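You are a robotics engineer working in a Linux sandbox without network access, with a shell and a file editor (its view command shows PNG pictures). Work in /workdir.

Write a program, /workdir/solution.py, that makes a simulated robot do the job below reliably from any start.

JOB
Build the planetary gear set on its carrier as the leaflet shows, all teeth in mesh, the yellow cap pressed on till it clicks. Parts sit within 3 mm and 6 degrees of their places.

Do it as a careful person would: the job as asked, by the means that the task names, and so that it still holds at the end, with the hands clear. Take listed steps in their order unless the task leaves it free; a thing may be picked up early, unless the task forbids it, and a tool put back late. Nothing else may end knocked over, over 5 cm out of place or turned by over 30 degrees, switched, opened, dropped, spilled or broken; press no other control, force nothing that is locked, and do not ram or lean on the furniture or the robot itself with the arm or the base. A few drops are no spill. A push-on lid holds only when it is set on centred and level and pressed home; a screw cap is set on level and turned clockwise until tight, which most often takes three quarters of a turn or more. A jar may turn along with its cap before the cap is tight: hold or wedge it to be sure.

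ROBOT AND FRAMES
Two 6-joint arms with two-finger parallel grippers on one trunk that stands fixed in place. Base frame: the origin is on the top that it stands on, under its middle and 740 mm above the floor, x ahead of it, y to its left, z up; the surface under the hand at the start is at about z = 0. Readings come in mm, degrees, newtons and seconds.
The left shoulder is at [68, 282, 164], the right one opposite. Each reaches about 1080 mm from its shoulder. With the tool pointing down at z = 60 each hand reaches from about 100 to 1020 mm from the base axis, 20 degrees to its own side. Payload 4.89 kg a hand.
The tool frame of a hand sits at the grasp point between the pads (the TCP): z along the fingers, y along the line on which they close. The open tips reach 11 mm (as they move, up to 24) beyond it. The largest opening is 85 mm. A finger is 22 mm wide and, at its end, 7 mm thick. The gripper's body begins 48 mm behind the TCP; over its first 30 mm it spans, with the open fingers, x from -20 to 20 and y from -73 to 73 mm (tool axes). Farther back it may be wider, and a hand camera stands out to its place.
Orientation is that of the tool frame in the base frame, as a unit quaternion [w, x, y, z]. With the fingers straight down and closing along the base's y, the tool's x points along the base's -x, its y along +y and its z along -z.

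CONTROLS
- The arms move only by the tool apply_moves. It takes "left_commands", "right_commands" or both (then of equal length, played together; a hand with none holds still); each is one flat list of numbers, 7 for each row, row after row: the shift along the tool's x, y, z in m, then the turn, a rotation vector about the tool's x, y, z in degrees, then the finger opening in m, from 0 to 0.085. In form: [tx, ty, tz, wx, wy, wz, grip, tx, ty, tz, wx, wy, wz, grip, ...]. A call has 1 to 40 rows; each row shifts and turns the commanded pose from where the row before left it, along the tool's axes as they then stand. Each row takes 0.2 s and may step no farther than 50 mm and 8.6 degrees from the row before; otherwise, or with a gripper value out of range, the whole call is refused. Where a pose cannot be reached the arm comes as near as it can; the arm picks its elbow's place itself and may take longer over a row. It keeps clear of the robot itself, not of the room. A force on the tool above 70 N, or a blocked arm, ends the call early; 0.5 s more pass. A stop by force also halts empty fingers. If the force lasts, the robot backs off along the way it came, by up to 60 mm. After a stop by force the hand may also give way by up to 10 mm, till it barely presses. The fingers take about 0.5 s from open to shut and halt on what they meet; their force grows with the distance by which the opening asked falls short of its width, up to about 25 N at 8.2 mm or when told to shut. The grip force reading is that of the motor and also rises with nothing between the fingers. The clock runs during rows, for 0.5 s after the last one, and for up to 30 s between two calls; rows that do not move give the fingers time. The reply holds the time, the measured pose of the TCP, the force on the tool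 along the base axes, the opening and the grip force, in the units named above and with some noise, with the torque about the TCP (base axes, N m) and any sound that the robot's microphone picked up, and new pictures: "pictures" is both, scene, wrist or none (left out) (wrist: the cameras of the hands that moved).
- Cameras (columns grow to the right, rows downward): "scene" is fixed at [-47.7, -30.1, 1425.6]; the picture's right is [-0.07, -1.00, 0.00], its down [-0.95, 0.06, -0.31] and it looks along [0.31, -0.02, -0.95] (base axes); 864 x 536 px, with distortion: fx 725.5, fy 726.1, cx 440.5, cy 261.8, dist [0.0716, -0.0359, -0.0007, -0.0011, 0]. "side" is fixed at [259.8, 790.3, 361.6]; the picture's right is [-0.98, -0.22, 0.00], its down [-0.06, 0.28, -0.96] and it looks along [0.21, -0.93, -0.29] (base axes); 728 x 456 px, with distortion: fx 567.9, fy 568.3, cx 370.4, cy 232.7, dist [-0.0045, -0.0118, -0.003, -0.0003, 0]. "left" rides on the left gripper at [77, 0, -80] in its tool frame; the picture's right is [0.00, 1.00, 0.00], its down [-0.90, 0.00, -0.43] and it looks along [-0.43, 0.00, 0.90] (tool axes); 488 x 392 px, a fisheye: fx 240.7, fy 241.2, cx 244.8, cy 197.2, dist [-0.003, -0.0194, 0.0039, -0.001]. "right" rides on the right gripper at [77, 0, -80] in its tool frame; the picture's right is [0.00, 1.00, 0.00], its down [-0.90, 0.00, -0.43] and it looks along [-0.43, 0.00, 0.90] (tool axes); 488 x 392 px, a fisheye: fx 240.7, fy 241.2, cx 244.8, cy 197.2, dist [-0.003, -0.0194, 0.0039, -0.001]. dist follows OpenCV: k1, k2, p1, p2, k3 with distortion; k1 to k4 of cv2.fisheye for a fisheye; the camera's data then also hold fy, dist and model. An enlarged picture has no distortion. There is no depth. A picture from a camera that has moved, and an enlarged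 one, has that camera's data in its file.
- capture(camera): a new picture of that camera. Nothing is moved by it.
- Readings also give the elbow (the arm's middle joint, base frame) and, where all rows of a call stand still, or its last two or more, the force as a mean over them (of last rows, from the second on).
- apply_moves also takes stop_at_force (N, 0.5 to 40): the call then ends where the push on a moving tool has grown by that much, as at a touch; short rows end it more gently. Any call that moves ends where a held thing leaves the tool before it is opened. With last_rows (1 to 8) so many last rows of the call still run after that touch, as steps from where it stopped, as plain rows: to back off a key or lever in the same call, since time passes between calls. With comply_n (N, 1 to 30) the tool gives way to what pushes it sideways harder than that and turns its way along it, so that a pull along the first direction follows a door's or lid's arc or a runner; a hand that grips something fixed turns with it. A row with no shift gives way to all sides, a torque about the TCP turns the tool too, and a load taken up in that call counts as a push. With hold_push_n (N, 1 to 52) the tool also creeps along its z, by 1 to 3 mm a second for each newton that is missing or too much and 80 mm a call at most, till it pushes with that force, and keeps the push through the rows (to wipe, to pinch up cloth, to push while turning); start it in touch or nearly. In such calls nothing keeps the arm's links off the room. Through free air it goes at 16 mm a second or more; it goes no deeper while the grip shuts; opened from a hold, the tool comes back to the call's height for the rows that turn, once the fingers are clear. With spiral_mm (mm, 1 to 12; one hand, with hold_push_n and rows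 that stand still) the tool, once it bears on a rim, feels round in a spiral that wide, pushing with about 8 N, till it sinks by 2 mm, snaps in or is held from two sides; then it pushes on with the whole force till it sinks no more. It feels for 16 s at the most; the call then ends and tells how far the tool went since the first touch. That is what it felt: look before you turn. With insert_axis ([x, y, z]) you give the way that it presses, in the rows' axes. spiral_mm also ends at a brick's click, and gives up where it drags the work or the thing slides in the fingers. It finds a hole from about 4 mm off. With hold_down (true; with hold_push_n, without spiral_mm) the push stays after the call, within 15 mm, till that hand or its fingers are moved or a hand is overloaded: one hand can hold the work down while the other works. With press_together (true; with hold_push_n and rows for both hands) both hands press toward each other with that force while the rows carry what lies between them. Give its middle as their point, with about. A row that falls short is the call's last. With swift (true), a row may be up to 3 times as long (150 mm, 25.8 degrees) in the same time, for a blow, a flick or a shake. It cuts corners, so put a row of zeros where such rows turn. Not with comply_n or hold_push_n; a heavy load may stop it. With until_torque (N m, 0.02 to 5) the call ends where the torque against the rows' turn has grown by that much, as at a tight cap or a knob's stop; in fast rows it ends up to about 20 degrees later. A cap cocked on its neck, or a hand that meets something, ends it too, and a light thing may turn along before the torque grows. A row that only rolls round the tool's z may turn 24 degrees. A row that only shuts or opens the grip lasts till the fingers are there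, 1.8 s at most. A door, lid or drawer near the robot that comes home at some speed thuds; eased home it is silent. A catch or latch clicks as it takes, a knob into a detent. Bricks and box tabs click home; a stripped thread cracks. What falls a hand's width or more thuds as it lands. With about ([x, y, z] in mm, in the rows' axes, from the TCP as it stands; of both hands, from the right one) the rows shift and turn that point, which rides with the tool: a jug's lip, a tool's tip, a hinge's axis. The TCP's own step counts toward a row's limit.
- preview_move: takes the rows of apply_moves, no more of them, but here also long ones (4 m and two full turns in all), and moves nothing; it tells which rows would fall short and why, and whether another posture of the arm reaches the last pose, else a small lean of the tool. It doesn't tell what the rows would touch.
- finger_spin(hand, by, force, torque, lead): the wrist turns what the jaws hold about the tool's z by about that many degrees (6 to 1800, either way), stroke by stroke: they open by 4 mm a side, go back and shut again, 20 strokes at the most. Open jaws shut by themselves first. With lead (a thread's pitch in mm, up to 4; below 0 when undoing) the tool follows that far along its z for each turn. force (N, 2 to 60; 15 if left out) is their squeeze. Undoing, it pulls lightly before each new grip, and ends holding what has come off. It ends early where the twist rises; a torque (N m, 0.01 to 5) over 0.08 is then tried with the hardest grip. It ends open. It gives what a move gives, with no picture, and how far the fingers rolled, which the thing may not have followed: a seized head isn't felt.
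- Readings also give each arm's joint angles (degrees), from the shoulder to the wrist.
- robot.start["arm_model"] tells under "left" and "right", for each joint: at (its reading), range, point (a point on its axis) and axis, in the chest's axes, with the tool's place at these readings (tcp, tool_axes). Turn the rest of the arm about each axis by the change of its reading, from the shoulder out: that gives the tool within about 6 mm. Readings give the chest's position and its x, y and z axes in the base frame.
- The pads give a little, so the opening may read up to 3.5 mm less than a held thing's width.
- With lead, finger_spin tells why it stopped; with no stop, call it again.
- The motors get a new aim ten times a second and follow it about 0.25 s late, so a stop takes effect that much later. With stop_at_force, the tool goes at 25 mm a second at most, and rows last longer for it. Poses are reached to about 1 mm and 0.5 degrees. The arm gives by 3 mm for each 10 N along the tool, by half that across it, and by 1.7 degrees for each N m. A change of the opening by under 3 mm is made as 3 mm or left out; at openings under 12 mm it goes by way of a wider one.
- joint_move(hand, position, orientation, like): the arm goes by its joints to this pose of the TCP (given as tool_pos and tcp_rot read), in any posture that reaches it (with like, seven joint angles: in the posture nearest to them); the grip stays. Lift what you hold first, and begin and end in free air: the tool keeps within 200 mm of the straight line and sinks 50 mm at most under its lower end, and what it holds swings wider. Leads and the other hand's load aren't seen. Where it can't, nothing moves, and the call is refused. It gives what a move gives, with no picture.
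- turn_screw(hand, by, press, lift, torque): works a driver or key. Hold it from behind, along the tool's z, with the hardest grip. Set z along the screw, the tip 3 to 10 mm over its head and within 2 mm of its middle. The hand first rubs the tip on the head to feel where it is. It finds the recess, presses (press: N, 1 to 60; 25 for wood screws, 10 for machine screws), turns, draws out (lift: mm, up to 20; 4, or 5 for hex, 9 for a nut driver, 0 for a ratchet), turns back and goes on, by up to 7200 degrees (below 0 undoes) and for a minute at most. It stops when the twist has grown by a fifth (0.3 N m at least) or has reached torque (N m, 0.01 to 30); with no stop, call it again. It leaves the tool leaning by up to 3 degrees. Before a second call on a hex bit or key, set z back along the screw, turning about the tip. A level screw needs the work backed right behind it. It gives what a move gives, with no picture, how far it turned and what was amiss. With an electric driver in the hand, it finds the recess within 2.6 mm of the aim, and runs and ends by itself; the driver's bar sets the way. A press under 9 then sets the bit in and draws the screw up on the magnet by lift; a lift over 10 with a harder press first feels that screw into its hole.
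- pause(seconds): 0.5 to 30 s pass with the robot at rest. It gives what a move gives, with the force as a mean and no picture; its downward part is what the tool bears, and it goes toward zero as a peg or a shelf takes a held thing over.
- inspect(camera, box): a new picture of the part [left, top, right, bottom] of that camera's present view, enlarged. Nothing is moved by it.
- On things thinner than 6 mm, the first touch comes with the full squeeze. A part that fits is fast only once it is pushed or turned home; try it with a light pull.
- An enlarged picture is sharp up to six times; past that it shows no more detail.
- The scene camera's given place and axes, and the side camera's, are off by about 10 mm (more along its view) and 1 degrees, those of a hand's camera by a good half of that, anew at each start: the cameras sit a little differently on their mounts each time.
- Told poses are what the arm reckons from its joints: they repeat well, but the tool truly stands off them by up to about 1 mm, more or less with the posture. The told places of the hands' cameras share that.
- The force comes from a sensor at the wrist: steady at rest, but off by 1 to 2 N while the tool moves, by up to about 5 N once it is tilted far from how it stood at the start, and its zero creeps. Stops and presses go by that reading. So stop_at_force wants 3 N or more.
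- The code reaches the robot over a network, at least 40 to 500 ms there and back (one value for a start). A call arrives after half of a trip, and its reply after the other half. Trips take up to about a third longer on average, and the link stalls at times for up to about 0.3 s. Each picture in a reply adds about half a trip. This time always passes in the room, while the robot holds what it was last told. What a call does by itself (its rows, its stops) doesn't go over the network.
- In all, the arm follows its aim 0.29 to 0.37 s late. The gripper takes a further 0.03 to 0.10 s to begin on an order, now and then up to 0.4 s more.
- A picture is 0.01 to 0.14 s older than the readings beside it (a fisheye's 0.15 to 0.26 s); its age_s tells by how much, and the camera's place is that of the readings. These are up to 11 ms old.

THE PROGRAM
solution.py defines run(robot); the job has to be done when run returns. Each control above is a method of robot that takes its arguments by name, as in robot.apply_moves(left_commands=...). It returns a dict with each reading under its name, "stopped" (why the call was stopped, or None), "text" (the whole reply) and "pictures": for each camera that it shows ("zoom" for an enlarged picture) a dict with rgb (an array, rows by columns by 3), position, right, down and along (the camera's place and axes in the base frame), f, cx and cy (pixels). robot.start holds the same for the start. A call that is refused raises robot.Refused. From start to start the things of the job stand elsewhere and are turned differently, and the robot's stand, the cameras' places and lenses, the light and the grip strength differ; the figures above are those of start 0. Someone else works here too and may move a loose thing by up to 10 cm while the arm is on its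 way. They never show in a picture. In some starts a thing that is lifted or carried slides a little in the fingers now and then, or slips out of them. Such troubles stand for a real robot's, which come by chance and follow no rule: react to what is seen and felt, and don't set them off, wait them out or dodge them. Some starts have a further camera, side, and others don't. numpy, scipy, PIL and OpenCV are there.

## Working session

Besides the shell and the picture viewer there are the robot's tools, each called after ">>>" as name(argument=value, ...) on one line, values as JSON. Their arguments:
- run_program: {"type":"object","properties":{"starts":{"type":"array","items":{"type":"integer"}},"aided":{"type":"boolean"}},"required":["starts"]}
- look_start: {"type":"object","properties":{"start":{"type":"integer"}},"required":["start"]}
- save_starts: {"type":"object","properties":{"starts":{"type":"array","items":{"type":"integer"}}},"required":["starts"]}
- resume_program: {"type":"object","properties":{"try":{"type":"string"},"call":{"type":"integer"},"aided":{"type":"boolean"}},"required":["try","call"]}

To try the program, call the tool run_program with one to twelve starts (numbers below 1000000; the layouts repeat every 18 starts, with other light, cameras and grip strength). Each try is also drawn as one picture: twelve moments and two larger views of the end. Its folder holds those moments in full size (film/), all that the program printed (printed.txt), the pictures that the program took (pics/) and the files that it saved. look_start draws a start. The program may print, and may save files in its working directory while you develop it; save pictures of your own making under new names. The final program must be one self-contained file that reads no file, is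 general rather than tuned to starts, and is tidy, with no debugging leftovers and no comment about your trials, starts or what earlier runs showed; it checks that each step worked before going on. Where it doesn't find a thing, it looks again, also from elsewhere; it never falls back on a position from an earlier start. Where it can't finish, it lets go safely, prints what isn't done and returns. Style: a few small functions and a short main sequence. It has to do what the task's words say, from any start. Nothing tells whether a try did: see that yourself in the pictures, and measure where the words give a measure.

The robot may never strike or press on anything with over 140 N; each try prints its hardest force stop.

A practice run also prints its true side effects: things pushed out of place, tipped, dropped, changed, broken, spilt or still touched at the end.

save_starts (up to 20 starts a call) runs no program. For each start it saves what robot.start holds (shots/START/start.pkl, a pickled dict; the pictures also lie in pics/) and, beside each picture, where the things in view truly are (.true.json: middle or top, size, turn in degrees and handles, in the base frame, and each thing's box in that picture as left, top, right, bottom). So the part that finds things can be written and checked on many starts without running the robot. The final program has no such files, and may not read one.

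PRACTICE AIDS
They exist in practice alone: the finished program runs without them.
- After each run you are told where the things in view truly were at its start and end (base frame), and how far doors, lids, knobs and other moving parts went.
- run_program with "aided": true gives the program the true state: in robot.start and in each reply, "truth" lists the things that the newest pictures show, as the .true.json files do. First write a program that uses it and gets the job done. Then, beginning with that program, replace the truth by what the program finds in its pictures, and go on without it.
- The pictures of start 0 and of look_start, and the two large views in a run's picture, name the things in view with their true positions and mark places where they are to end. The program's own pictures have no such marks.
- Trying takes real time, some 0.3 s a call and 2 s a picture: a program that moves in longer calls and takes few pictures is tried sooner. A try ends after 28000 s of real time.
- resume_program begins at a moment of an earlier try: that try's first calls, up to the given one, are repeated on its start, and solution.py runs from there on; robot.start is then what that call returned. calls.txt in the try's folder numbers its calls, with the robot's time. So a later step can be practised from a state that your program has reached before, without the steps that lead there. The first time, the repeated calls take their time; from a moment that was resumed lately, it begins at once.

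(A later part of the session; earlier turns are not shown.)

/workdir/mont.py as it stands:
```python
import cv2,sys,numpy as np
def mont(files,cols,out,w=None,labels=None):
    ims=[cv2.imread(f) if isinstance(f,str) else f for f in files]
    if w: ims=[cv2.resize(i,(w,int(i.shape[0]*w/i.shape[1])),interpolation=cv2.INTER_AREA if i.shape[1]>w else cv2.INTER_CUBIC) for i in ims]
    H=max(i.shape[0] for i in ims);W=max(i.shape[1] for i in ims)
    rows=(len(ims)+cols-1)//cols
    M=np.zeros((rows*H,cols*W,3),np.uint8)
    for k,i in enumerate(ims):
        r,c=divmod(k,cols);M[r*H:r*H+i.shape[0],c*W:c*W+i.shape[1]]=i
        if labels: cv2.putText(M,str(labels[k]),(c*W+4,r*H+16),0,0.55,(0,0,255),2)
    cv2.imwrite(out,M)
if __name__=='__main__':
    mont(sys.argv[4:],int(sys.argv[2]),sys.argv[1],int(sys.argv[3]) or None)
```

```bash
cd /workdir && cat src/f_cell.py
```

```text
# ---------------------------------------------------------------- keeping track of the work place

COUNTS = {shape: sum(step[0] is shape for step in STEPS) for shape, _, _ in STEPS}
FLAT, FREE = (5, 5, 1, 1, 1, 10), (5, 5, 4, 4, 4, 10)
SURE, LIKELY = 0.5, 0.3


class Cell:
    """Both arms, and all that is known about the things in front of them."""

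    def __init__(self, robot):
        self.arms = [Arm(robot, side) for side in ('left', 'right')]
        self.fixtures, self.loose, self.fitted = {}, [], {}
        self.clutter, self.bumps, self.decoys, self.records = np.zeros((1, 3)), [], [], {}

    def things(self, but=None):
        return [t for t in (*self.fixtures.values(), *self.loose, *self.fitted.values()) if t is not but]

    def obstacles(self, but=None):
        return np.vstack([self.clutter, *self.bumps] + [thing.skin for thing in self.things(but)])

    def levels(self, place, reach=8):
        """The heights at which something could rest within reach of a place."""
        tops = [12.0 * (abs(carry(inv(self.fixtures[BOARD].pose), place)[:2]) < BOARD.edges[:, :2].max(axis=0) + side * reach).all()
                for side in (-1, 1)]
        skin = np.vstack([thing.skin for thing in (self.fixtures[CARRIER], *self.fitted.values())])
        heights = skin[norm(skin[:, :2] - place[:2], axis=1) < reach, 2]
        return np.unique(np.r_[tops, 7 * np.round((heights + 1) / 7) - 1].round())

    def withdraw(self, but=None):
        """Takes the hands up and out of the way; tells whether they are there."""
        return all([arm.travel(arm.rest, self.obstacles()) for arm in self.arms if arm is not but and norm(arm.aim - arm.rest) > 10])

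    def reaches(self, arm, *poses):
        self.withdraw(arm)
        return arm.reaches(*poses)

    def can_work(self, arm, tool):
        """Whether a hand can get to a pose and away from it, along the tool and straight up, with something to spare."""
        return self.reaches(arm, tool @ shift(z=-70), tool @ shift(z=5), shift(z=60) @ tool)

    def go(self, arm, goal, part=None, hold=None):
        """Moves one hand to a pose, with the other out of its way; a held part rides at its hold, the heavy ring slowly."""
        load = () if part is None else (carry(hold, part.shape.skin), 14 if part.shape is RING else 40)
        if not (self.withdraw(arm) and arm.travel(goal, self.obstacles(part), *load)):
            raise Trouble('a hand was held up on its way')

    def look(self, arm, place, radius, but=None):
        return arm.look(place, radius, [t for t in self.things(but) if norm(t.middle - place) < 90 and t.shape.drums])

    def has_room(self, arm, pose):
        """Whether the open hand can be at a pose, well clear of everything."""
        hand, obstacles = Gripper(pose, 85), self.obstacles()
        return (arm.can_take(pose) and hand.lowest() > 20 and hand.room(obstacles, ahead=12) > 8
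                and arm.wrist_room(pose, obstacles) > 10 and self.reaches(arm, pose))

    def overlook(self, place, distance, radius, arms=None):
        """A list with a picture of the surroundings of a place from high above, if a hand gets there."""
        for lean in (0, 15, 30, 45):
            for arm in sorted(arms or self.arms, key=lambda arm: norm(arm.base - place[:2])):
                pose = arm.viewpoint(arm.facing(place, 0) @ turn(Y, lean), place, distance, aside=0.15 * distance)
                if self.has_room(arm, pose):
                    arm.grip = 85.0
                    self.go(arm, pose)
                    return [self.look(arm, place, radius) if radius < 120 else arm.look(place, radius)]
        return []

    def sweep(self, spread=0):
        """Pictures of the whole bench."""
        places = [(470 + spread, 440 + spread), (460 + spread, 130 - spread), (150 - spread, 110 + spread), (180, 380 + spread)]
        return [picture for arm in self.arms for x, y in places
                for picture in self.overlook(np.array([x, np.copysign(y, arm.base[1]), 0.0]), 420, 200, [arm])]

    def review(self):
        """Takes the recorded pictures anew and compares them with the old ones."""
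        for before in self.records.values():
            arm, pose, place, radius = before.source
            arm.grip = 85.0
            self.go(arm, pose)
            view = arm.look(place, radius, [self.fixtures[CARRIER], *self.fitted.values()])
            view.compare(before, place, carry(self.fixtures[BOARD].pose, SOCKETS))
            shot('review', view); shot('before', before)  #dev
            yield view

    def is_free(self, shape, place, spread=0.0):
        """Whether a part could have its middle at a place: on the bench, and not in the robot or in another thing."""
        x, y, _ = carry(inv(self.fixtures[LEAFLET].pose), place)
        others = [t for t in self.loose if (t.shape is RING) == (shape is RING)]
        others += [t for t in self.fitted.values() if (t.shape.hue, t.shape.period) == (shape.hue, shape.period)]
        return not (x > 0 and abs(y) < 240 or place[0] < -60 or abs(place[1]) > 700 or norm(place[:2]) < 70
                    or any(norm(place[:2] - arm.base) < 110 for arm in self.arms)
                    or norm(self.clutter - place * (1, 1, 0), axis=1).min() < 12
                    or any(norm((t.middle - place)[:2]) < 9 + spread * max(t.shape.size, shape.size) for t in others))

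    def is_possible(self, shape, pose):
        """Whether a part could be at a pose without reaching into the bench or into what has been built."""
        skin = carry(pose, shape.skin[::3])
        return (self.is_free(shape, carry(pose, shape.middle)) and skin[:, 2].min() > -4 and
                sum(t.shape.contains(*carry(inv(t.pose), skin).T).mean() for t in (self.fixtures[CARRIER], *self.fitted.values())) < 0.2)

    def trust(self, place):
        """A weight that falls each time that something at this place has turned out not to be the part."""
        return 0.7 ** sum(norm((decoy - place)[:2]) < 20 for decoy in self.decoys)

    def missing(self, shape):
        return COUNTS[shape] - sum(thing.shape is shape for thing in self.things())

    def candidates(self, views, shapes):
        """(score, shape, pose) of all that resembles a missing part of these kinds that stands upright, the surest first."""
        found = [sighting for view in views for shape in shapes if self.missing(shape) for sighting in sightings(view, shape, self.levels)]
        return sorted(found, key=lambda sighting: -sighting[0])

    def adopt(self, candidates, least):
        for score, shape, pose in candidates:
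            if score > least and self.missing(shape) and self.is_free(shape, carry(pose, shape.middle), 0.35):
                log('adopt', shape.name, '%.2f' % score, desc(pose))  #dev
                self.loose.append(Thing(shape, pose))

    def free_spot(self, near):
        """A place on the bare bench, with room all round it, that is easy to reach."""
        obstacles = self.obstacles()[::3, :2]
        spots = grid((250, -330, 0), 280 * X, 660 * Y, 20)
        room = np.array([norm(obstacles - spot[:2], axis=1).min() for spot in spots])
        reach = np.min([norm(spots[:, :2] - arm.base, axis=1) for arm in self.arms], axis=0)
        return spots[np.argmax(np.minimum(room, 100) - 0.1 * norm(spots - near, axis=1) - np.maximum(0, 330 - reach))]


def calibrate(cell, arm):
    """Finds how the hand's camera sits on its mount, and where the carrier is for this arm, from six sides."""
    carrier, views, seen = cell.fixtures[CARRIER].pose, [], []
    middle = carry(carrier, CARRIER.middle)
    for heading, lean, roll, distance in ((0, 0, 0, 240), (-80, 10, 0, 215), (-40, -10, 15, 215),
                                          (0, 22, 0, 205), (40, 0, -15, 215), (80, -10, 0, 240)):
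        cell.go(arm, arm.viewpoint(arm.facing(middle, heading) @ turn(X, roll) @ turn(Y, lean), middle, distance, 55))
        view = arm.look(middle, 105)
        score, pose = best(refind([view], CARRIER, shift(z=z) @ carrier, 25, (9, 9, 9, 3, 3, 3)) for z in (-6, 0, 6))
        log('cal %.2f' % score, desc(pose))  #dev
        if score > 0.22:
            views.append(view)
            seen.append(view.outline(CARRIER, pose)[:2])
            carrier = shift(*pose[:2, 3]) @ turn(Z, bearing_of(pose[:3, 0])) if len(views) == 1 else carrier
    if len(views) < 4:
        raise Trouble(f'the {arm.side} camera does not show the carrier well')

    def unpack(values):
        return shift(*values[:3]) @ turn(values[3:6]), nudge(carrier, np.r_[values[6:9], 0, 0, values[9]])

    def errors(values):
        mount, pose = unpack(values)
        pairs = [(View(None, view.pose @ mount, view.f, view.centre), *marks) for view, marks in zip(views, seen)]
        return np.r_[np.vstack([view.project(carry(pose, points)) - pixels for view, points, pixels in pairs]).ravel(), 3 * pose[2, 3]]

    solution = least_squares(errors, least_squares(errors, np.zeros(10), loss='soft_l1').x, loss='cauchy')
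    arm.mount, arm.carrier = unpack(solution.x)
    log('cal rms %.2f median %.2f' % (solution.fun.std(), np.median(abs(solution.fun))))  #dev
    cell.fixtures[CARRIER].pose, cell.records[CARRIER] = arm.carrier, arm.look(middle, 78)
    log('mount', arm.mount[:3, 3], spin_of(arm.mount), desc(arm.carrier))  #dev


def find_fixtures(cell, views):
    """Takes note of the carrier, of the board with the pins, and of the leaflet that stands behind them."""
    flats = [view.plan(0.4) for view in views]
    for shape in (CARRIER, BOARD, LEAFLET):
        found = [(score, pose) for view in views for score, _, pose in sightings(view, shape) if score > 0.22]
        if shape is LEAFLET:
            found = [(score, pose @ shift(y=y)) for score, pose in found for y in range(-240, 241, 20)
                     if 70 < (pose - cell.fixtures[CARRIER].pose)[0, 3] < 400]
        score, pose = best([(0, None)] + [(sum(max(0.1, slide([flat], shape, pose, 15)[0]) - 0.1 for flat in flats), pose) for _, pose in found])
        log('fixture', shape.name, '%.2f' % score, desc(pose), len(found))  #dev
        if score < 0.3:
            return
        cell.fixtures[shape] = Thing(shape, pose)


def distinct(hints):
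    """The places of (score, place) pairs, the best first, without those next to a better one."""
    places = []
    for _, place in sorted(hints, key=lambda hint: -hint[0]):
        if all(norm((place - other)[:2]) > 25 for other in places):
            places.append(place)
    return places


def survey(cell):
    """Finds the carrier, the board and the leaflet, calibrates both cameras and finds the parts."""
    views = []
    for spread in (0, 70, -50):
        if len(cell.fixtures) < 3:
            views += cell.sweep(spread)
            find_fixtures(cell, views)
    if len(cell.fixtures) < 3:
        raise Trouble('did not find the carrier, the board with the pins and the leaflet')
    for arm in cell.arms[::-1]:
        calibrate(cell, arm)
    for view in views:
        view.pose = view.pose @ view.source[0].mount
    for shape in (BOARD, LEAFLET):
        thing = cell.fixtures[shape]
        thing.pose = best(refind([view], shape, thing.pose, 20, (9, 9, 0.1, 0.1, 0.1, 2)) for view in views)[1]
        log('fixture', shape.name, desc(thing.pose))  #dev
    cell.loose = [Thing(PIN, cell.fixtures[BOARD].pose @ shift(x, y, 3)) for x, y in PIN_HOLES]
    candidates = cell.candidates(views, COUNTS)
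    cell.adopt(candidates, SURE)
    taken = np.vstack([bins(view, cell.things()) for view in views])
    taken = taken[taken[:, 0] > cell.fixtures[CARRIER].pose[0, 3] + 80]
    cell.clutter = np.vstack([WALL + cell.fixtures[LEAFLET].pose[0, 3] * X] + [taken + z * Z for z in (0, 30, 60, 90)])
    log('bins', len(taken), taken.min(axis=0, initial=9999), taken.max(axis=0, initial=-9999))  #dev
    cell.adopt(candidates, 0.35)
    for v in views: shot('sweep', v, [(t.shape, t.pose) for t in cell.things()])  #dev
    for shape in COUNTS:
        while cell.missing(shape):
            cell.loose.append(search(cell, shape, views) or search(cell, shape, cell.sweep(70)) or last_search(cell, shape))
    cell.records.update(enumerate(views))


def study(cell, shape, place, possible):
    """Finds out from two sides how a part lies near a place; gives a score and the pose."""
    radius, found = shape.size + 40, [(0, None)]
    for first in cell.overlook(place, max(200, 2.6 * radius), radius):
        arm = first.source[0]
        poses = [arm.aim @ shift(*aside) for aside in (70 * Y, -70 * Y, 70 * X, -70 * X)]
        cell.go(arm, next((pose for pose in poses if cell.has_room(arm, pose)), arm.aim))
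        views = [first, cell.look(arm, place, radius)]
        found += any_way(views, shape, place, cell.levels(place, shape.size), possible)
        s, p = best(found); log('study', shape.name, place, '%.2f' % s, desc(p) if s else ''); [shot('study', v, [(shape, p)] if s else []) for v in views]  #dev
    return best(found)


def pick_out(cell, shape, hints, allowed, least=0.2):
    """Studies the best of some (score, place) hints at a part of this kind; gives the part, if it is in an allowed pose, or None."""
    places = distinct([(score * cell.trust(place), place) for score, place in hints if cell.is_free(shape, place, 0.25)])
    log('hints', [p.round() for p in places[:6]])  #dev
    found = [(least, None)]
    for place in places[:6]:
        score, pose = study(cell, shape, place, lambda pose: allowed(pose) and cell.is_possible(shape, pose))
        if score:
            found.append((score * cell.trust(carry(pose, shape.middle)) ** 0.5, Thing(shape, pose, least=0.65 * score)))
        if best(found)[0] > 0.34:
            break
        cell.decoys.append(place)
    return best(found)[1]


def likenesses(cell, shape, views, allowed):
    """(score, place) of what looks like an upright part of this kind in an allowed pose."""
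    return [(score, carry(pose, shape.middle)) for score, _, pose in cell.candidates(views, [shape]) if score > 0.2 and allowed(pose)]


def search(cell, shape, views):
    """Finds a part of this kind that lies on the bench, starting from pictures of that; or gives None."""
    def on_bench(pose):
        return carry(pose, shape.skin)[:, 2].min() < 17

    hints = [patch for view in views for patch in patches(view, shape.hue, cell.things()) if shape is not RING]
    return pick_out(cell, shape, hints + likenesses(cell, shape, views, on_bench), on_bench)


def last_search(cell, shape):
    part = search(cell, shape, cell.sweep(-50))
    if not part:
        raise Trouble(f'found no {shape.name}')
    return part


def news(cell, views):
    """(score, place) of whatever has turned up on the bench or on the carrier, from compared pictures, the carrier's first."""
    above = np.vstack([grid((-70, -70, z), 140 * X, 140 * Y, 4) for z in range(38, min(100, 39 + 6 * len(cell.fitted)), 8)])
    above = carry(cell.fixtures[CARRIER].pose, above)
    places = np.vstack([grid((-60, -700, 11), 850 * X, 1400 * Y, 4), above[freshness(views[:1], above) > 0]])
    return [(value, place) for value, place in zip(freshness(views, places), places) if value > 0.2]


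def recover(cell, part):
    """Finds a part that was lost sight of: where it lay at first, by what has changed since then, or by a new search."""
    def is_new(pose):
        return freshness(views, carry(pose, shape.skin[::9])).mean() > 0.22

    def is_at_origin(pose):
        return norm(carry(pose, shape.middle) - origin.middle) < 25

    shape, origin, views = part.shape, Thing(part.shape, part.origin), list(cell.review())
    moved = np.nanmean(np.concatenate([[1], *[view.sample(view.changed, origin.skin) for view in views]])) > 0.35
    log('origin changed', moved, 'trust %.2f' % cell.trust(origin.middle))  #dev
    hints = news(cell, views) + likenesses(cell, shape, views, is_new)
    found = (not moved and pick_out(cell, shape, [(1, origin.middle)], is_at_origin, least=0.3) or pick_out(cell, shape, hints, is_new)
             or search(cell, shape, cell.sweep(70)) or pick_out(cell, shape, hints, is_new) or last_search(cell, shape))
    part.pose, part.least = found.pose, found.least
```

```bash
cd /workdir && cat src/g_task.py; cat dev/head.py; cat mk.sh; cat dev/drop.py
```

```text
# ---------------------------------------------------------------- handling one part

class Load:
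    """A part in a hand: the width at which the fingers have it, and its pose in the tool's frame."""

    def __init__(self, arm, part, hold):
        self.arm, self.part, self.width, self.hold = arm, part, arm.opening, hold
        self.hanging, self.firm = tilt_of(part.pose) < 20, True

    @property
    def pose(self):
        return self.arm.pose @ self.hold

    @property
    def held(self):
        return self.arm.opening > self.width - 4

    def check(self):
        if not self.held:
            raise Trouble(f'the {self.part.shape.name} slipped out of the fingers')

    def move(self, *poses, **options):
        """Takes the part through these poses; tells whether it got there without being stopped."""
        arrived = self.arm.move(*[pose @ inv(self.hold) for pose in poses], **options)
        self.check()
        return arrived

    def measure(self):
        """Looks at the part in the fingers, and takes note if it has slid or turned there."""
        shape, tool = self.part.shape, self.arm.pose
        view = self.arm.look(carry(self.pose, shape.middle), max(45, shape.size + 15))
        local = [View(view.rgb, inv(tool) @ view.pose, view.f, view.centre, [Gripper(np.eye(4), self.arm.opening)])]
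        freedom = (0.4, 0.3, 2, 8 if shape is RING else 1, 3, 3)
        score, hold = fit(local, shape, self.hold, freedom, NARROW)
        if score < SURE or shape is RING:
            score, hold = best([(score + 0.06, hold), *self.slips(local, freedom)])
        moved, turned = carry(hold, shape.middle) - carry(self.hold, shape.middle), spin_of(hold @ inv(self.hold))
        log('held %.2f' % score, 'moved', moved, 'turned', turned); shot('held', view, [(shape, tool @ hold)])  #dev
        self.firm &= score > 0.17 and (score < 0.25 or norm(turned) < 15)
        if score > 0.25 and (shape is RING or norm(turned) > 4):
            self.hold = hold
        elif score > 0.25 and norm(moved) > 1:
            self.hold = shift(*moved) @ self.hold

    def slips(self, views, freedom):
        """(score, hold) of the ways in which the part may have slid down, or swung about the pads."""
        shape, down = self.part.shape, -self.arm.pose[2, :3] * (1, 0, 1)
        pad = shift(*carry(self.hold, Y * shape.wall + Z * carry(inv(self.hold), Z * (tip_length(self.width) - 6))))
        if shape is RING:
            swings, cost = [turn(X, angle) for angle in range(-12, 13, 4)], 0.002
        else:
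            swings, cost = [turn(Y, angle) for angle in range(-56, 57, 7)], 0.008 if self.hanging else 0.001
        for drop, swing in itertools.product(range(-3, 16, 3), swings):
            score, hold = fit(views, shape, shift(*drop * down) @ pad @ swing @ inv(pad) @ self.hold, freedom, WIDE)
            yield score - cost * min(20, norm(spin_of(hold @ inv(self.hold)))), hold

    def let_go(self):
        self.part.pose = self.pose
        self.arm.set_grip(self.width + 2 * GAP)
        self.arm.move(self.arm.aim @ shift(z=-15), step=8, still=0)
        self.arm.move(self.arm.aim @ shift(z=-50), still=2)

    def put_down(self):
        """Lowers the part, if it is still in the fingers, till it touches something, and lets go of it."""
        if self.held:
            self.arm.move(shift(z=-4 - carry(self.pose, self.part.shape.skin)[:, 2].min()) @ self.arm.aim, step=3, stop_at_force=4)
        self.let_go()


def spun(pose, period):
    """The pose at all those turns about its axis that come to the same."""
    return np.array([pose @ turn(Z, angle) for angle in np.arange(0, 360, period or 15)])


def seat_of(cell, arm, index):
    """The poses that the part of a step may take on the carrier; a gear's are those in which it meshes."""
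    shape, place, _ = STEPS[index]
    seat, phases = arm.carrier @ place, []
    if shape is RING:  # It is let go just over its seat, since the inner finger would meet the carrier.
        seat = shift(z=3.5) @ seat
    for other in cell.fitted.values():
        if shape is PLANET and other.shape is RING:
            way = bearing_of(seat[:2, 3] - arm.carrier[:2, 3])
            phases.append(way + 3 * (bearing_of(other.pose[:3, 0]) + RING.period / 2 - way))
        elif shape is SUN and other.shape is PLANET:
            way = bearing_of(other.pose[:2, 3] - seat[:2, 3])
            phases.append(2 * way - bearing_of(other.pose[:3, 0]) - PLANET.period / 2)
    if phases:
        log('phases', wrap(np.array(phases), 22.5))  #dev
        seat = shift(*seat[:3, 3]) @ turn(Z, np.degrees(np.angle(np.exp(16j * np.radians(phases)).mean())) / 16)
    return spun(seat, shape.period)


def first_grasp(cell, arms, part, targets):
    """The best grasp that its arm can reach, or None."""
    refused = []
    for arm, width, tool, pose in grasps(arms, part, targets, cell.obstacles(part)):
        if len(refused) > 25:
            break
        if not any(other is arm and norm(spin_of(inv(tool) @ turned)) < 5 for other, turned in refused):
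            if cell.can_work(arm, tool):
                part.pose = pose
                return arm, width, tool
            refused.append((arm, tool))


def is_unwieldy(part):
    """Whether this is the sun gear on its side: set upright in the air, it would swing round in the fingers."""
    return part.shape is SUN and tilt_of(part.pose) > 60


def tipped(part, share):
    """The pose of a part that is tipped up on the bench, from as it lies (0) to upright (1)."""
    pose = nudge(part.pose, np.r_[0, 0, 0, share * spin_of(upright(part.pose) @ inv(part.pose))])
    return shift(z=-carry(pose, part.shape.skin)[:, 2].min()) @ pose


def parkings(cell, part):
    """Sets of poses on the bare bench for a part: upright, on its side and handy to be set upright, or else turned as it is."""
    def resting(posture, step):
        rest = shift(*-carry(posture, shape.middle)[:2], -carry(posture, shape.skin)[:, 2].min()) @ posture
        return np.array([shift(*spot) @ turn(Z, yaw) @ rest for yaw in range(0, 360, step)])

    def erect(thing):
        return tipped(thing, 1)[None] if is_unwieldy(thing) else resting(np.eye(4), 15)

    spot, shape = cell.free_spot(part.middle), part.shape
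    if not is_unwieldy(part) or part.skin[:, 2].min() < 3 and all(norm(part.middle[:2] - arm.base) > 280 for arm in cell.arms):
        yield erect(part)
    lying = [Thing(shape, pose) for pose in resting(turn(Y, shape.side), 30)] if shape.side else []
    if handy := [thing for thing in lying if next(grasps(cell.arms, thing, erect(thing), cell.obstacles(part)), None)]:
        yield np.vstack([spun(thing.pose, 10) for thing in handy])
    yield resting(part.pose, 15)


def plan(cell, part, index):
    """How to take a part, and the poses on the bench to put it to first if it can't go straight to its seat."""
    for targets in itertools.chain([] if is_unwieldy(part) else [None], parkings(cell, part)):
        if grasp := first_grasp(cell, cell.arms, part, seat_of(cell, cell.arms[0], index) if targets is None else targets):
            return grasp, targets
    cell.decoys.append(part.middle)
    raise Trouble(f'found no way to take the {part.shape.name}')


def approach(cell, part, index):
    """Brings a hand before a part and measures that on the way; gives the grasp, and the poses to park it in, if any."""
    shape, radius = part.shape, max(48, part.shape.size + 20)
    (arm, width, tool), targets = plan(cell, part, index)
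    log('PLAN', shape.name, desc(part.pose), '|', arm.side, desc(tool @ DOWN), 'staged' * (targets is not None))  #dev
    views, arm.grip = [], 85.0
    for far in (True, False):
        poses = [arm.viewpoint(pose, part.middle, 165 + 1.2 * shape.size, 15) for pose in (tool, arm.facing(part.middle, 0))]
        poses.insert(1, tool @ shift(z=-130))
        cell.go(arm, next((pose for pose in poses if far and cell.has_room(arm, pose)), tool @ shift(z=-65)))
        views.insert(0, cell.look(arm, part.middle, radius, part))
        score, pose = refind(views, shape, part.pose, 15, FREE if len(views) > 1 or shape is RING else FLAT)
        log('seen %.2f' % score, desc(pose)); shot(shape.name, views[0], [(shape, pose)])  #dev
        if score < part.least:
            cell.decoys.append(part.middle)
            raise Trouble(f'the {shape.name} is not where it was')
        part.pose = upright(pose) if tilt_of(pose) < 1.5 else pose
        grasp = first_grasp(cell, [arm], part, seat_of(cell, arm, index) if targets is None else targets)
        if not grasp:
            raise Trouble(f'the {arm.side} hand cannot take the {shape.name} after all')
        _, width, tool = grasp
    return grasp, targets


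def take(cell, part, arm, width, tool):
    """Closes the fingers on a part."""
    arm.grip = min(85.0, width + 2 * GAP)
    if norm(spin_of(inv(tool) @ arm.aim)) > 4:
        cell.go(arm, tool @ shift(z=-65))
    clear = carry(inv(tool), part.skin)[:, 2].min() - tip_length(width) - 12
    arm.move(tool @ shift(z=max(clear, -60)), still=3)
    arm.settle()
    if not arm.move(tool, step=5, stop_at_force=6) and carry(inv(tool), arm.pose[:3, 3])[2] < -2:
        tips = grid((-9, -1, 0), 18 * X, 2 * Y, 4) * (1, arm.grip / 2 + 4, 0) + tip_length(width) * Z
        cell.bumps.append(carry(arm.pose, tips))
    else:
        hold = inv(arm.pose) @ part.pose
        arm.set_grip(0)
        if -4 < arm.opening - width < 3:
            offset = carry(hold, part.shape.middle)[1] + part.shape.wall
            return Load(arm, part, shift(y=-offset) @ hold)
        arm.set_grip(width + 2 * GAP)
    arm.move(arm.aim @ shift(z=-65), step=15)
    cell.decoys.append(part.middle)
    raise Trouble(f'the fingers did not get hold of the {part.shape.name}')


def bring(cell, load, targets, above):
    """Carries a part to this high over the best of its targets and measures it in the fingers; gives that target, if any."""
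    arm, part = load.arm, load.part
    for _ in range(3):
        options = releases(arm, load.hold, load.width, targets, cell.obstacles(part))
        tool = next((tool for _, tool in itertools.islice(options, 12) if cell.can_work(arm, tool)), None)
        if tool is None:
            return None
        target, before = tool @ load.hold, load.hold
        cell.go(arm, shift(z=above) @ tool, part, load.hold)
        load.check()
        load.measure()
        if norm(spin_of(inv(before) @ load.hold)) < 8:
            break
    return target


def work_in(load, seat):
    """Lowers a part into its seat by feel, easing it to and fro where it catches; gives how high it still is."""
    def height():
        return load.pose[2, 3] - seat[2, 3]

    for radius, twist in ((0, 0), (0.7, 5), (1.4, 9), (2.2, 12)):
        if radius:
            centre = shift(z=height()) @ seat
            angles = np.linspace(0, 4 * np.pi, 25)[1:]
            ring = [shift(radius * np.cos(a), radius * np.sin(a)) @ centre @ turn(Z, twist * np.sin(1.5 * a)) for a in angles]
            load.move(*ring, centre, still=0, hold_push_n=5, insert_axis=list(-load.arm.pose[2, :3]))
            load.arm.aim = load.arm.pose
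        if height() > 1.5:
            load.move(shift(z=-2) @ seat, step=3, stop_at_force=7)
        if height() > 1.5:
            load.measure()
        log('  height %.1f' % height(), (inv(seat) @ load.pose)[:2, 3])  #dev
        if height() < 1.5 or not load.firm:
            break
    return height()


def insert(cell, load, index):
    """Takes a held part to its seat on the carrier and lowers it there; tells whether it went in."""
    entry = STEPS[index][2]
    for _ in range(3):
        seat = bring(cell, load, seat_of(cell, load.arm, index), entry + 20)
        if seat is None or not load.firm:
            break
        tops = [carry(t.pose, Z * t.shape.height) - seat[:3, 3] for t in cell.fitted.values() if t.shape in (PIN, SUN)]
        aside = next((np.clip(top[:2], -2, 2) for top in tops if norm(top[:2]) < 5), (0, 0))
        load.move(*[shift(*aside, z) @ seat for z in (entry + 6, entry - 5)], step=5, still=0, stop_at_force=7)
        if work_in(load, seat) < entry - 4 and load.firm:
            return True
        load.move(shift(z=seat[2, 3] + entry + 20 - load.pose[2, 3]) @ load.pose, step=8)
        if not load.firm:
            break
    return False


def park(cell, load, planned=None):
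    """Puts a held part down on the bench, if it can in one of the planned poses."""
    choices = itertools.chain([planned] * (planned is not None), parkings(cell, load.part))
    target = next((target for targets in choices if (target := bring(cell, load, targets, 25)) is not None), None)
    if target is None:
        raise Trouble(f'found no way to set the {load.part.shape.name} down')
    load.put_down()
    load.part.pose, load.part.least = target, SURE


def inspect_seat(cell, arm, index):
    """Looks from two sides for the part of a step on the axis of its seat; gives its pose there, or None, and a picture of it all."""
    shape, place, entry = STEPS[index]
    seat, middle = Thing(shape, arm.carrier @ place), carry(arm.carrier, 50 * Z)
    screens, views, arm.grip = [cell.fixtures[CARRIER], *cell.fitted.values()], [], 85.0
    heading = np.clip(arm.heading(arm.aim), -60, 60)
    for centre, radius, swing in ((seat.middle, max(50, shape.size + 15), 0), (middle, 78, -np.copysign(75, heading))):
        cell.go(arm, arm.viewpoint(arm.facing(centre, heading + swing), np.r_[centre[:2], 60], 190, 70))
        views.append(arm.look(centre, radius, screens))
    score, pose = refind(views, shape, seat.pose, 4, FREE)
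    if score < SURE:
        score, pose = best(refind(views, shape, shift(z=z) @ seat.pose, 5, FREE) for z in np.arange(0, entry + 4, 3))
    log('SEAT', shape.name, '%.2f' % score, desc(inv(seat.pose) @ pose)); [shot('seat', v, [(shape, pose)]) for v in views]  #dev
    for thing in cell.fitted.values():
        if thing.shape in (PIN, RING, PLANET) and shape in (PIN, BUSH, RING, PLANET):
            views[1].screens = [t for t in screens if t is not thing] + [Thing(shape, pose)]
            s, p = refind(views[1:], thing.shape, thing.pose, 3, (2, 2, 0.2, 0.3, 0.3, 10))
            log('     also', thing.shape.name, '%.2f' % s, desc(inv(arm.carrier) @ p))  #dev
            thing.pose = p if s > 0.4 else thing.pose
    return pose if score > 0.4 else None, views[1]


def offset(cell, index, pose):
    """How far a part is from its seat: aside, above, and tilted."""
    error = inv(cell.fixtures[CARRIER].pose @ STEPS[index][1]) @ pose
    return norm(error[:2, 3]), error[2, 3], tilt_of(error)


def check_in(cell, part):
    """Counts a part as fitted if it is in a seat for its kind."""
    for index, (shape, _, _) in enumerate(STEPS):
        aside, above, tilt = offset(cell, index, part.pose)
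        if shape is part.shape and index not in cell.fitted and aside < 3.5 and above < (9 if shape is CAP else 2.5) and tilt < 5:
            cell.loose.remove(part)
            cell.fitted[index] = part


def attempt(cell, part, index):
    """One try at a step: takes a part and puts it into its seat, or onto the bench to be taken anew."""
    (arm, width, tool), targets = approach(cell, part, index)
    aside, above, tilt = offset(cell, index, part.pose)
    load = take(cell, part, arm, width, tool)
    maybe_drop(load)  #dev
    try:
        if aside < 3 and tilt < 6 and above < STEPS[index][2] - 4:
            work_in(load, shift(z=-above) @ upright(load.pose))
            load.let_go()
        else:
            if is_unwieldy(part) and tilt_of(targets[0]) < 1:
                load.move(*[tipped(part, share) for share in np.linspace(0, 1, 25)[1:]])
            load.move(shift(z=20) @ load.pose, step=8, still=0)
            if targets is not None:
                return park(cell, load, targets)
            load.let_go() if insert(cell, load, index) else park(cell, load)
    except Trouble as trouble:
        log('TROUBLE', trouble, load.pose[:3, 3])  #dev
        load.put_down()
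    pose, view = inspect_seat(cell, arm, index) if offset(cell, index, part.pose)[0] < 25 else (None, None)
    if pose is None:
        raise Trouble(f'the {part.shape.name} is not in its place')
    part.pose, part.least = pose, LIKELY
    check_in(cell, part)
    if index in cell.fitted:
        cell.records[CARRIER] = view


def install(cell, index):
    """Tries till the part of a step is seen to sit in its place; after a setback, it looks for the part anew."""
    shape, cell.bumps = STEPS[index][0], []
    for _ in range(10):
        if index in cell.fitted:
            return
        parts = [thing for thing in cell.loose if thing.shape is shape]
        part = min(parts, key=lambda part: offset(cell, index, part.pose)[0] / cell.trust(part.middle) ** 4)
        try:
            attempt(cell, part, index)
        except Trouble as trouble:
            log('TROUBLE', trouble, part.middle)  #dev
            cell.loose.remove(part)
            recover(cell, part)
            cell.loose.append(part)
            check_in(cell, part)
    if index not in cell.fitted:
        raise Trouble(f'could not fit the {shape.name}')


def press_cap(cell):
    """Presses on the cap with the shut fingers, till it has clicked and is down."""
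    top = carry(cell.fitted[len(STEPS) - 1].pose, CAP.height * Z)
    arm = min(cell.arms, key=lambda arm: norm(arm.pose[:3, 3] - top))
    home = arm.facing(np.r_[top[:2], STEPS[-1][1][2, 3] + CAP.height + tip_length(0)], 0)
    arm.grip = 0.0
    cell.go(arm, shift(z=25) @ home)
    for force in (25, 40):
        arm.move(shift(z=-15) @ home, step=3, stop_at_force=force)
        above, clicked = arm.pose[2, 3] - home[2, 3], any(hand.clicked for hand in cell.arms)
        log('PRESS', force, '%.1f' % above, clicked)  #dev
        arm.move(shift(z=25) @ home)
        if clicked and abs(above) < 2.5:
            return
    raise Trouble('the cap is not down' if abs(above) > 2.5 else 'the cap is down, but no click was heard')


def run(robot):
    robot = resumed(robot)  #dev
    cell = Cell(robot)
    try:
        first = restore(cell)  #dev
        if first is None:  #dev
            survey(cell)
        for index in range(first or 0, len(STEPS)):
            dump(cell, index)  #dev
            install(cell, index)
        dump(cell, len(STEPS))  #dev
        press_cap(cell)
        print('The gear set is built.')
    except (Trouble, robot.Refused) as trouble:
        left = [shape.name for index, (shape, _, _) in enumerate(STEPS) if index not in cell.fitted]
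        print(f'Not done: {trouble}. Still to be fitted: {", ".join(left) or "nothing, but the cap has to be pressed on"}.')
    if not cell.withdraw():
        print('A hand could not be taken clear.')
import builtins, pickle, time
np.set_printoptions(precision=2, suppress=True, linewidth=220)
def log(*a):
    with open('log.txt', 'a') as f: builtins.print(*a, file=f)
def odd(r):
    return [l for l in r['text'].split('\n') if not l.startswith(('left_', 'right_', 'time', 'chest', 'stopped', 'head')) and 'allow' not in l] or ''
def desc(p): return '%s tilt %.1f yaw %.1f' % (p[:3, 3], tilt_of(p), bearing_of(upright(p)[:3, 0]))
SHOT, TRUTH = [0], []
def shot(name, v, items=(), keep=True):
    SHOT[0] += 1; name = 'p%03d_%s' % (SHOT[0], name.replace(' ', '_'))
    im = v.rgb[:, :, ::-1].copy()
    if keep:
        pickle.dump(dict(jpg=cv2.imencode('.jpg', im, [cv2.IMWRITE_JPEG_QUALITY, 97])[1], pose=v.pose, f=v.f, centre=v.centre, screens=[(x.shape.name, x.pose) if isinstance(x, Thing) else ('hand', vars(x)) for x in v.screens], items=[(s.name, p) for s, p in items], truth=list(TRUTH)), open(name + '.pkl', 'wb'))
    for sh, pose in items:
        for u in v.outline(sh, pose, True)[1]:
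            if np.abs(u).max() < 5000: cv2.circle(im, tuple(np.round(u * 16).astype(int)), 12, (255, 0, 255), -1, cv2.LINE_AA, 4)
    cv2.imwrite(name + '.jpg', im); log('   shot', name, [(t['name'], t['centre'], t['tilt']) for t in TRUTH if t['tilt'] > 5] or '')
def resumed(robot):
    if 'arm_model' not in robot.start:
        robot.start['arm_model'] = {'left': {'point': [[60, 420, 0]]}, 'right': {'point': [[60, -420, 0]]}}
    if 'left' not in robot.start['pictures']:
        T = []
        for c in ('left', 'right', 'scene'):
            r = robot.capture(camera=c); robot.start['pictures'][c] = r['pictures'][c]; T += r.get('truth', [])
        robot.start['truth'] = T
    return Counted(robot)
class Counted:
    def __init__(s, robot): s.r, s.start, s.Refused, s.n, s.fuse = robot, robot.start, robot.Refused, 0, None
    def __getattr__(s, k):
        def call(**kw):
            s.n += 1
            dropped = k == 'apply_moves' and s.fuse and burn(s, kw)
            r = getattr(s.r, k)(**kw)
            if dropped: r['stopped'] = 'test drop'
            if r.get('truth'): TRUTH[:] = r['truth']
            return r
        return call
STATE = None
def dump(cell, index):
    T = lambda t: (t.shape.name, t.pose.tolist())
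    n = cell.arms[0].robot.n
    log('STEP', index, 'call', n, 'time', max(a.reply['time_s'] for a in cell.arms), 'cpu %.0f' % time.process_time())
    st = dict(index=index, call=n, arms=[{k: np.array(getattr(a, k)).tolist() for k in ('mount', 'carrier', 'aim', 'grip')} for a in cell.arms], fixtures=[T(t) for t in cell.fixtures.values()], loose=[T(t) for t in cell.loose], fitted={k: T(t) for k, t in cell.fitted.items()})
    open('state_%02d.txt' % index, 'w').write('STATE = ' + repr(st) + '\n')
def restore(cell):
    if not STATE: return None
    K = {s.name: s for s in globals().values() if isinstance(s, Shape)}
    T = lambda n, p: Thing(K[n], np.array(p))
    for a, d in zip(cell.arms, STATE['arms']):
        for k, v in d.items(): setattr(a, k, np.array(v) if k != 'grip' else v)
    cell.fixtures = {K[n]: T(n, p) for n, p in STATE['fixtures']}
    cell.loose = [T(*t) for t in STATE['loose']]
    cell.fitted = {k: T(*t) for k, t in STATE['fitted'].items()}
    cell.arms[0].robot.n += STATE['call']
    return STATE['index']

DROP, RNG = {}, np.random.default_rng()
def maybe_drop(load):
    load.arm.robot.fuse = [load, RNG.integers(3, 20)] if RNG.random() < DROP.get(load.part.shape.name, DROP.get('all', 0)) else None
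def burn(s, kw):
    load, n = s.fuse; key = load.arm.side + '_commands'
    if key not in kw: return False
    rows = np.array(kw[key]).reshape(-1, 7)
    if len(kw) > 1:
        s.fuse = None
        if RNG.random() < 0.5: return False
        rows, n = rows[:1] * 0, 0
        for k in list(kw): kw.pop(k)
    elif n >= len(rows):
        s.fuse[1] -= len(rows); return False
    s.fuse = None
    rows = np.vstack([rows[:n + 2], np.zeros((6, 7))]); rows[n:, 6] = min(85, load.width + 16) / 1000; rows[-4:, 6] = 0
    kw[key] = [float(v) for v in rows.ravel()]
    log('DROP', load.part.shape.name)
    return True
#!/bin/bash
# dev build: mk.sh extra files...
cd /workdir; cat src/[a-z]_*.py dev/head.py "$@" > solution.py; python3 -m py_compile solution.py
DROP = {'all': 0.1}
```

View /workdir/v/b.png

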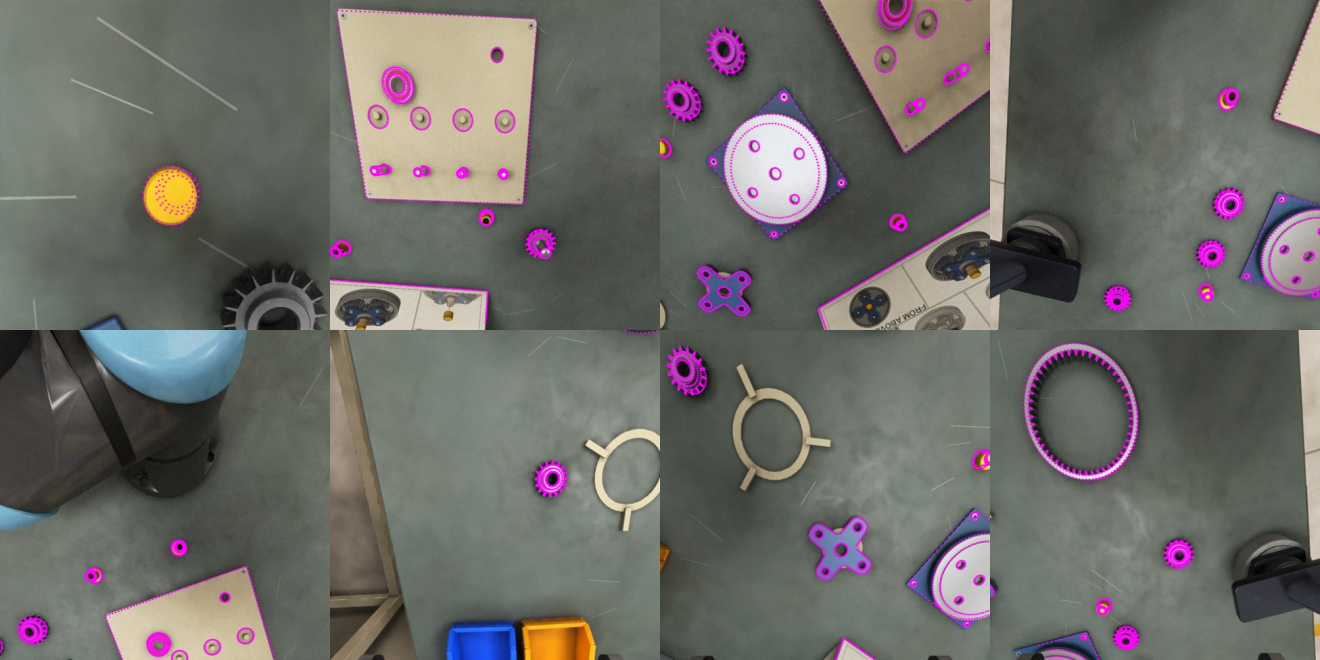

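```bash
cd /workdir && ls runs/ | tail -20; cat dev/rep.sh; cat dev/o.py; cat dev/o3.py | head -60; cat dev/o9.py; ls shots | tr '\n' ' '
```

```text
016_start16
016_start2
016_start4
017_start15
017_start2
017_start4
018_start15
018_start2
018_start4
019_start15
019_start4
020_start15
020_start4
021_start31
021_start38
022_start39
022_start40
022_start43
022_start44
022_start46
#!/bin/bash
# short report of runs
for d in "$@"; do echo "== $d $(tail -1 $d/printed.txt | cut -c1-100)"; grep -n 'STEP\|^DROP\|leant\|blocked\|TROUBLE\|^study\|PRESS\|staged\|left the tool\|out of reach\|shot p.*_study\|^held .* \(-\?[3-9]\|1[0-9]\)\.[0-9]* *\] turned' $d/log.txt | sed 's/  */ /g;s/array//g;s/\.\([],)]\)/\1/g;s/\.0\([],]\)/\1/g;s/\(\.[0-9]\)[0-9]\([] ]\)/\1\2/g' | awk '/STEP/{st=$2; next} /shot p/{if(p){sub(/.*shot /,""); sub(/_study/,""); print "       ",$0}; p=0; next} {p=/study/; printf "%s%s", "  s" st " " $0, p?"":"\n"}' | sed "s/miss.*open/open/;s/stopped in row \([0-9]*\).*left the tool.*/SLIP row \1/;s/TROUBLE/T/;s/[()']//g;s/planet pin/pin/g;s/flanged //g;s/   */ /g" | grep -v 'is not in its place' | cut -c1-170 | tail -n +${S:-1} | head -${N:-24}; done
import glob, pickle, sys, re, os, time
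exec(''.join(open(f).read() for f in sorted(glob.glob('/workdir/src/[a-z]_*.py'))))
exec(open('/workdir/dev/head.py').read())
def log(*a): print(*a)
KIND = {s.name: s for s in list(globals().values()) if isinstance(s, Shape)}
def shot(*a, **k): pass
def rd(f):
    d = pickle.load(open(f, 'rb')); sc = []
    for n, p in d['screens']:
        if n == 'hand':
            g = Gripper.__new__(Gripper); vars(g).update(p); sc.append(g)
        else: sc.append(Thing(KIND[n], p))
    v = View(cv2.imdecode(d['jpg'], 1)[:, :, ::-1].copy(), d['pose'], d['f'], d['centre'], sc)
    return v, [(KIND[n], p) for n, p in d['items']]
def state(run, i):
    g = {}; exec(open(f'{run}/state_{i:02d}.txt').read(), g); return g['STATE']
def draw(v, items):
    im = v.rgb[:, :, ::-1].copy()
    for sh, pose in items:
        for u in v.outline(sh, pose, True)[1]:
            if np.abs(u).max() < 5000: cv2.circle(im, tuple(np.round(u * 16).astype(int)), 12, (255, 0, 255), -1, cv2.LINE_AA, 4)
    return im
sys.path.insert(0, '/workdir')
from mont import mont
exec(open('/workdir/dev/o.py').read())
class FakeCell(Cell):
    def __init__(s): s.arms=[]; s.withdraw=lambda *a: True; s.fixtures={}; s.loose=[]; s.fitted={}; s.bumps=[]
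def cell_of(run,i):
    c=FakeCell(); st=state(run,i); T=lambda n,p: Thing(KIND[n],np.array(p))
    c.fixtures={KIND[n]:T(n,p) for n,p in st['fixtures']}; c.loose=[T(*t) for t in st['loose']]; c.fitted={k:T(*t) for k,t in st['fitted'].items()}
    return c
if __name__=='__main__':
  for run,sh,true,pat,i in [('runs/015_start4',SUN,(552,296),'sweep',0),('runs/015_start4',SUN,(552,296),'search',13),('runs/015_start13',SUN,(262,439),'search',13),('runs/015_start2',BUSH,(333,408),'sweep',0)]:
    c=cell_of(run,i); c.loose=[t for t in c.loose if not (t.shape is sh and tilt_of(t.pose)>50)]
    fs=sorted(glob.glob(f'{run}/p*_{pat}.pkl')); fs=fs[1:9] if pat=='search' else fs
    t=time.time(); H=[(s,p) for s,_,p in c.candidates([rd(f)[0] for f in fs],[sh]) if c.is_free(sh,p)]
    print(run,sh.name,len(H),'%.1fs'%(time.time()-t))
    for k,(s,p) in enumerate(H):
        ok=norm(carry(p,sh.middle)[:2]-true)<25
        if k<6 or ok: print('  ',k,'%.2f'%s,carry(p,sh.middle).round(),'%.0f'%tilt_of(p),'TRUE'*ok.item())
exec(open('/workdir/dev/o3.py').read().split("if __name__")[0])
class R:
    start=pickle.load(open('/workdir/shots/0/start.pkl','rb'))
def full(run,i):
    c=cell_of(run,i); c.arms=[Arm(R,s) for s in ('left','right')]; c.decoys=[]
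    for a,d in zip(c.arms,state(run,i)['arms']): a.carrier=np.array(d['carrier']); a.reaches=lambda *p:True
    c.clutter=WALL + c.fixtures[LEAFLET].pose[0, 3] * X
    return c
def chain(c,part,i):
    for k in range(4):
        t=time.time()
        try: (arm,w,tool),T=plan(c,part,i)
        except Trouble as e: print('   ',e,'%.1fs'%(time.time()-t)); return
        hold=inv(tool)@part.pose
        print('   ',desc(part.pose),'|',arm.side,w,desc(tool@DOWN),'lean %.0f'%(180-tilt_of(hold)),'low %.1f'%Gripper(tool,w).lowest(),carry(inv(hold),Z*tip_length(w)).round(1),'staged'*(T is not None),'%.1fs'%(time.time()-t))
        if T is None: return
        part.pose=next(releases(arm,hold,w,T,c.obstacles(part)))[1]@hold
if __name__=='__main__':
    c=full('runs/017_start4',13); part=[t for t in c.loose if t.shape is SUN][0]; chain(c,part,13)
    for sh,i,tilts in ((RING,8,[0]),(PIN,0,[90]),(BUSH,4,[99,180]),(PLANET,9,[90,180]),(SUN,13,[109]),(BEARING,15,[90]),(CAP,16,[90,180])):
        for tl in tilts:
            for yaw in (0,180):
                c=full('runs/015_start9',i); part=[t for t in c.loose if t.shape is sh][0]
                p=turn(Z,yaw)@turn(Y,tl); part.pose=shift(*c.free_spot(np.array([560,-100,0])))@shift(z=-carry(p,sh.skin)[:,2].min())@p
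                print(sh.name,tl,yaw); chain(c,part,i)
0 1 10 1002 1004 11 12 13 14 15 16 17 18 2 20 22 27 3 33 4 5 500002 500004 6 7 8 9 
```

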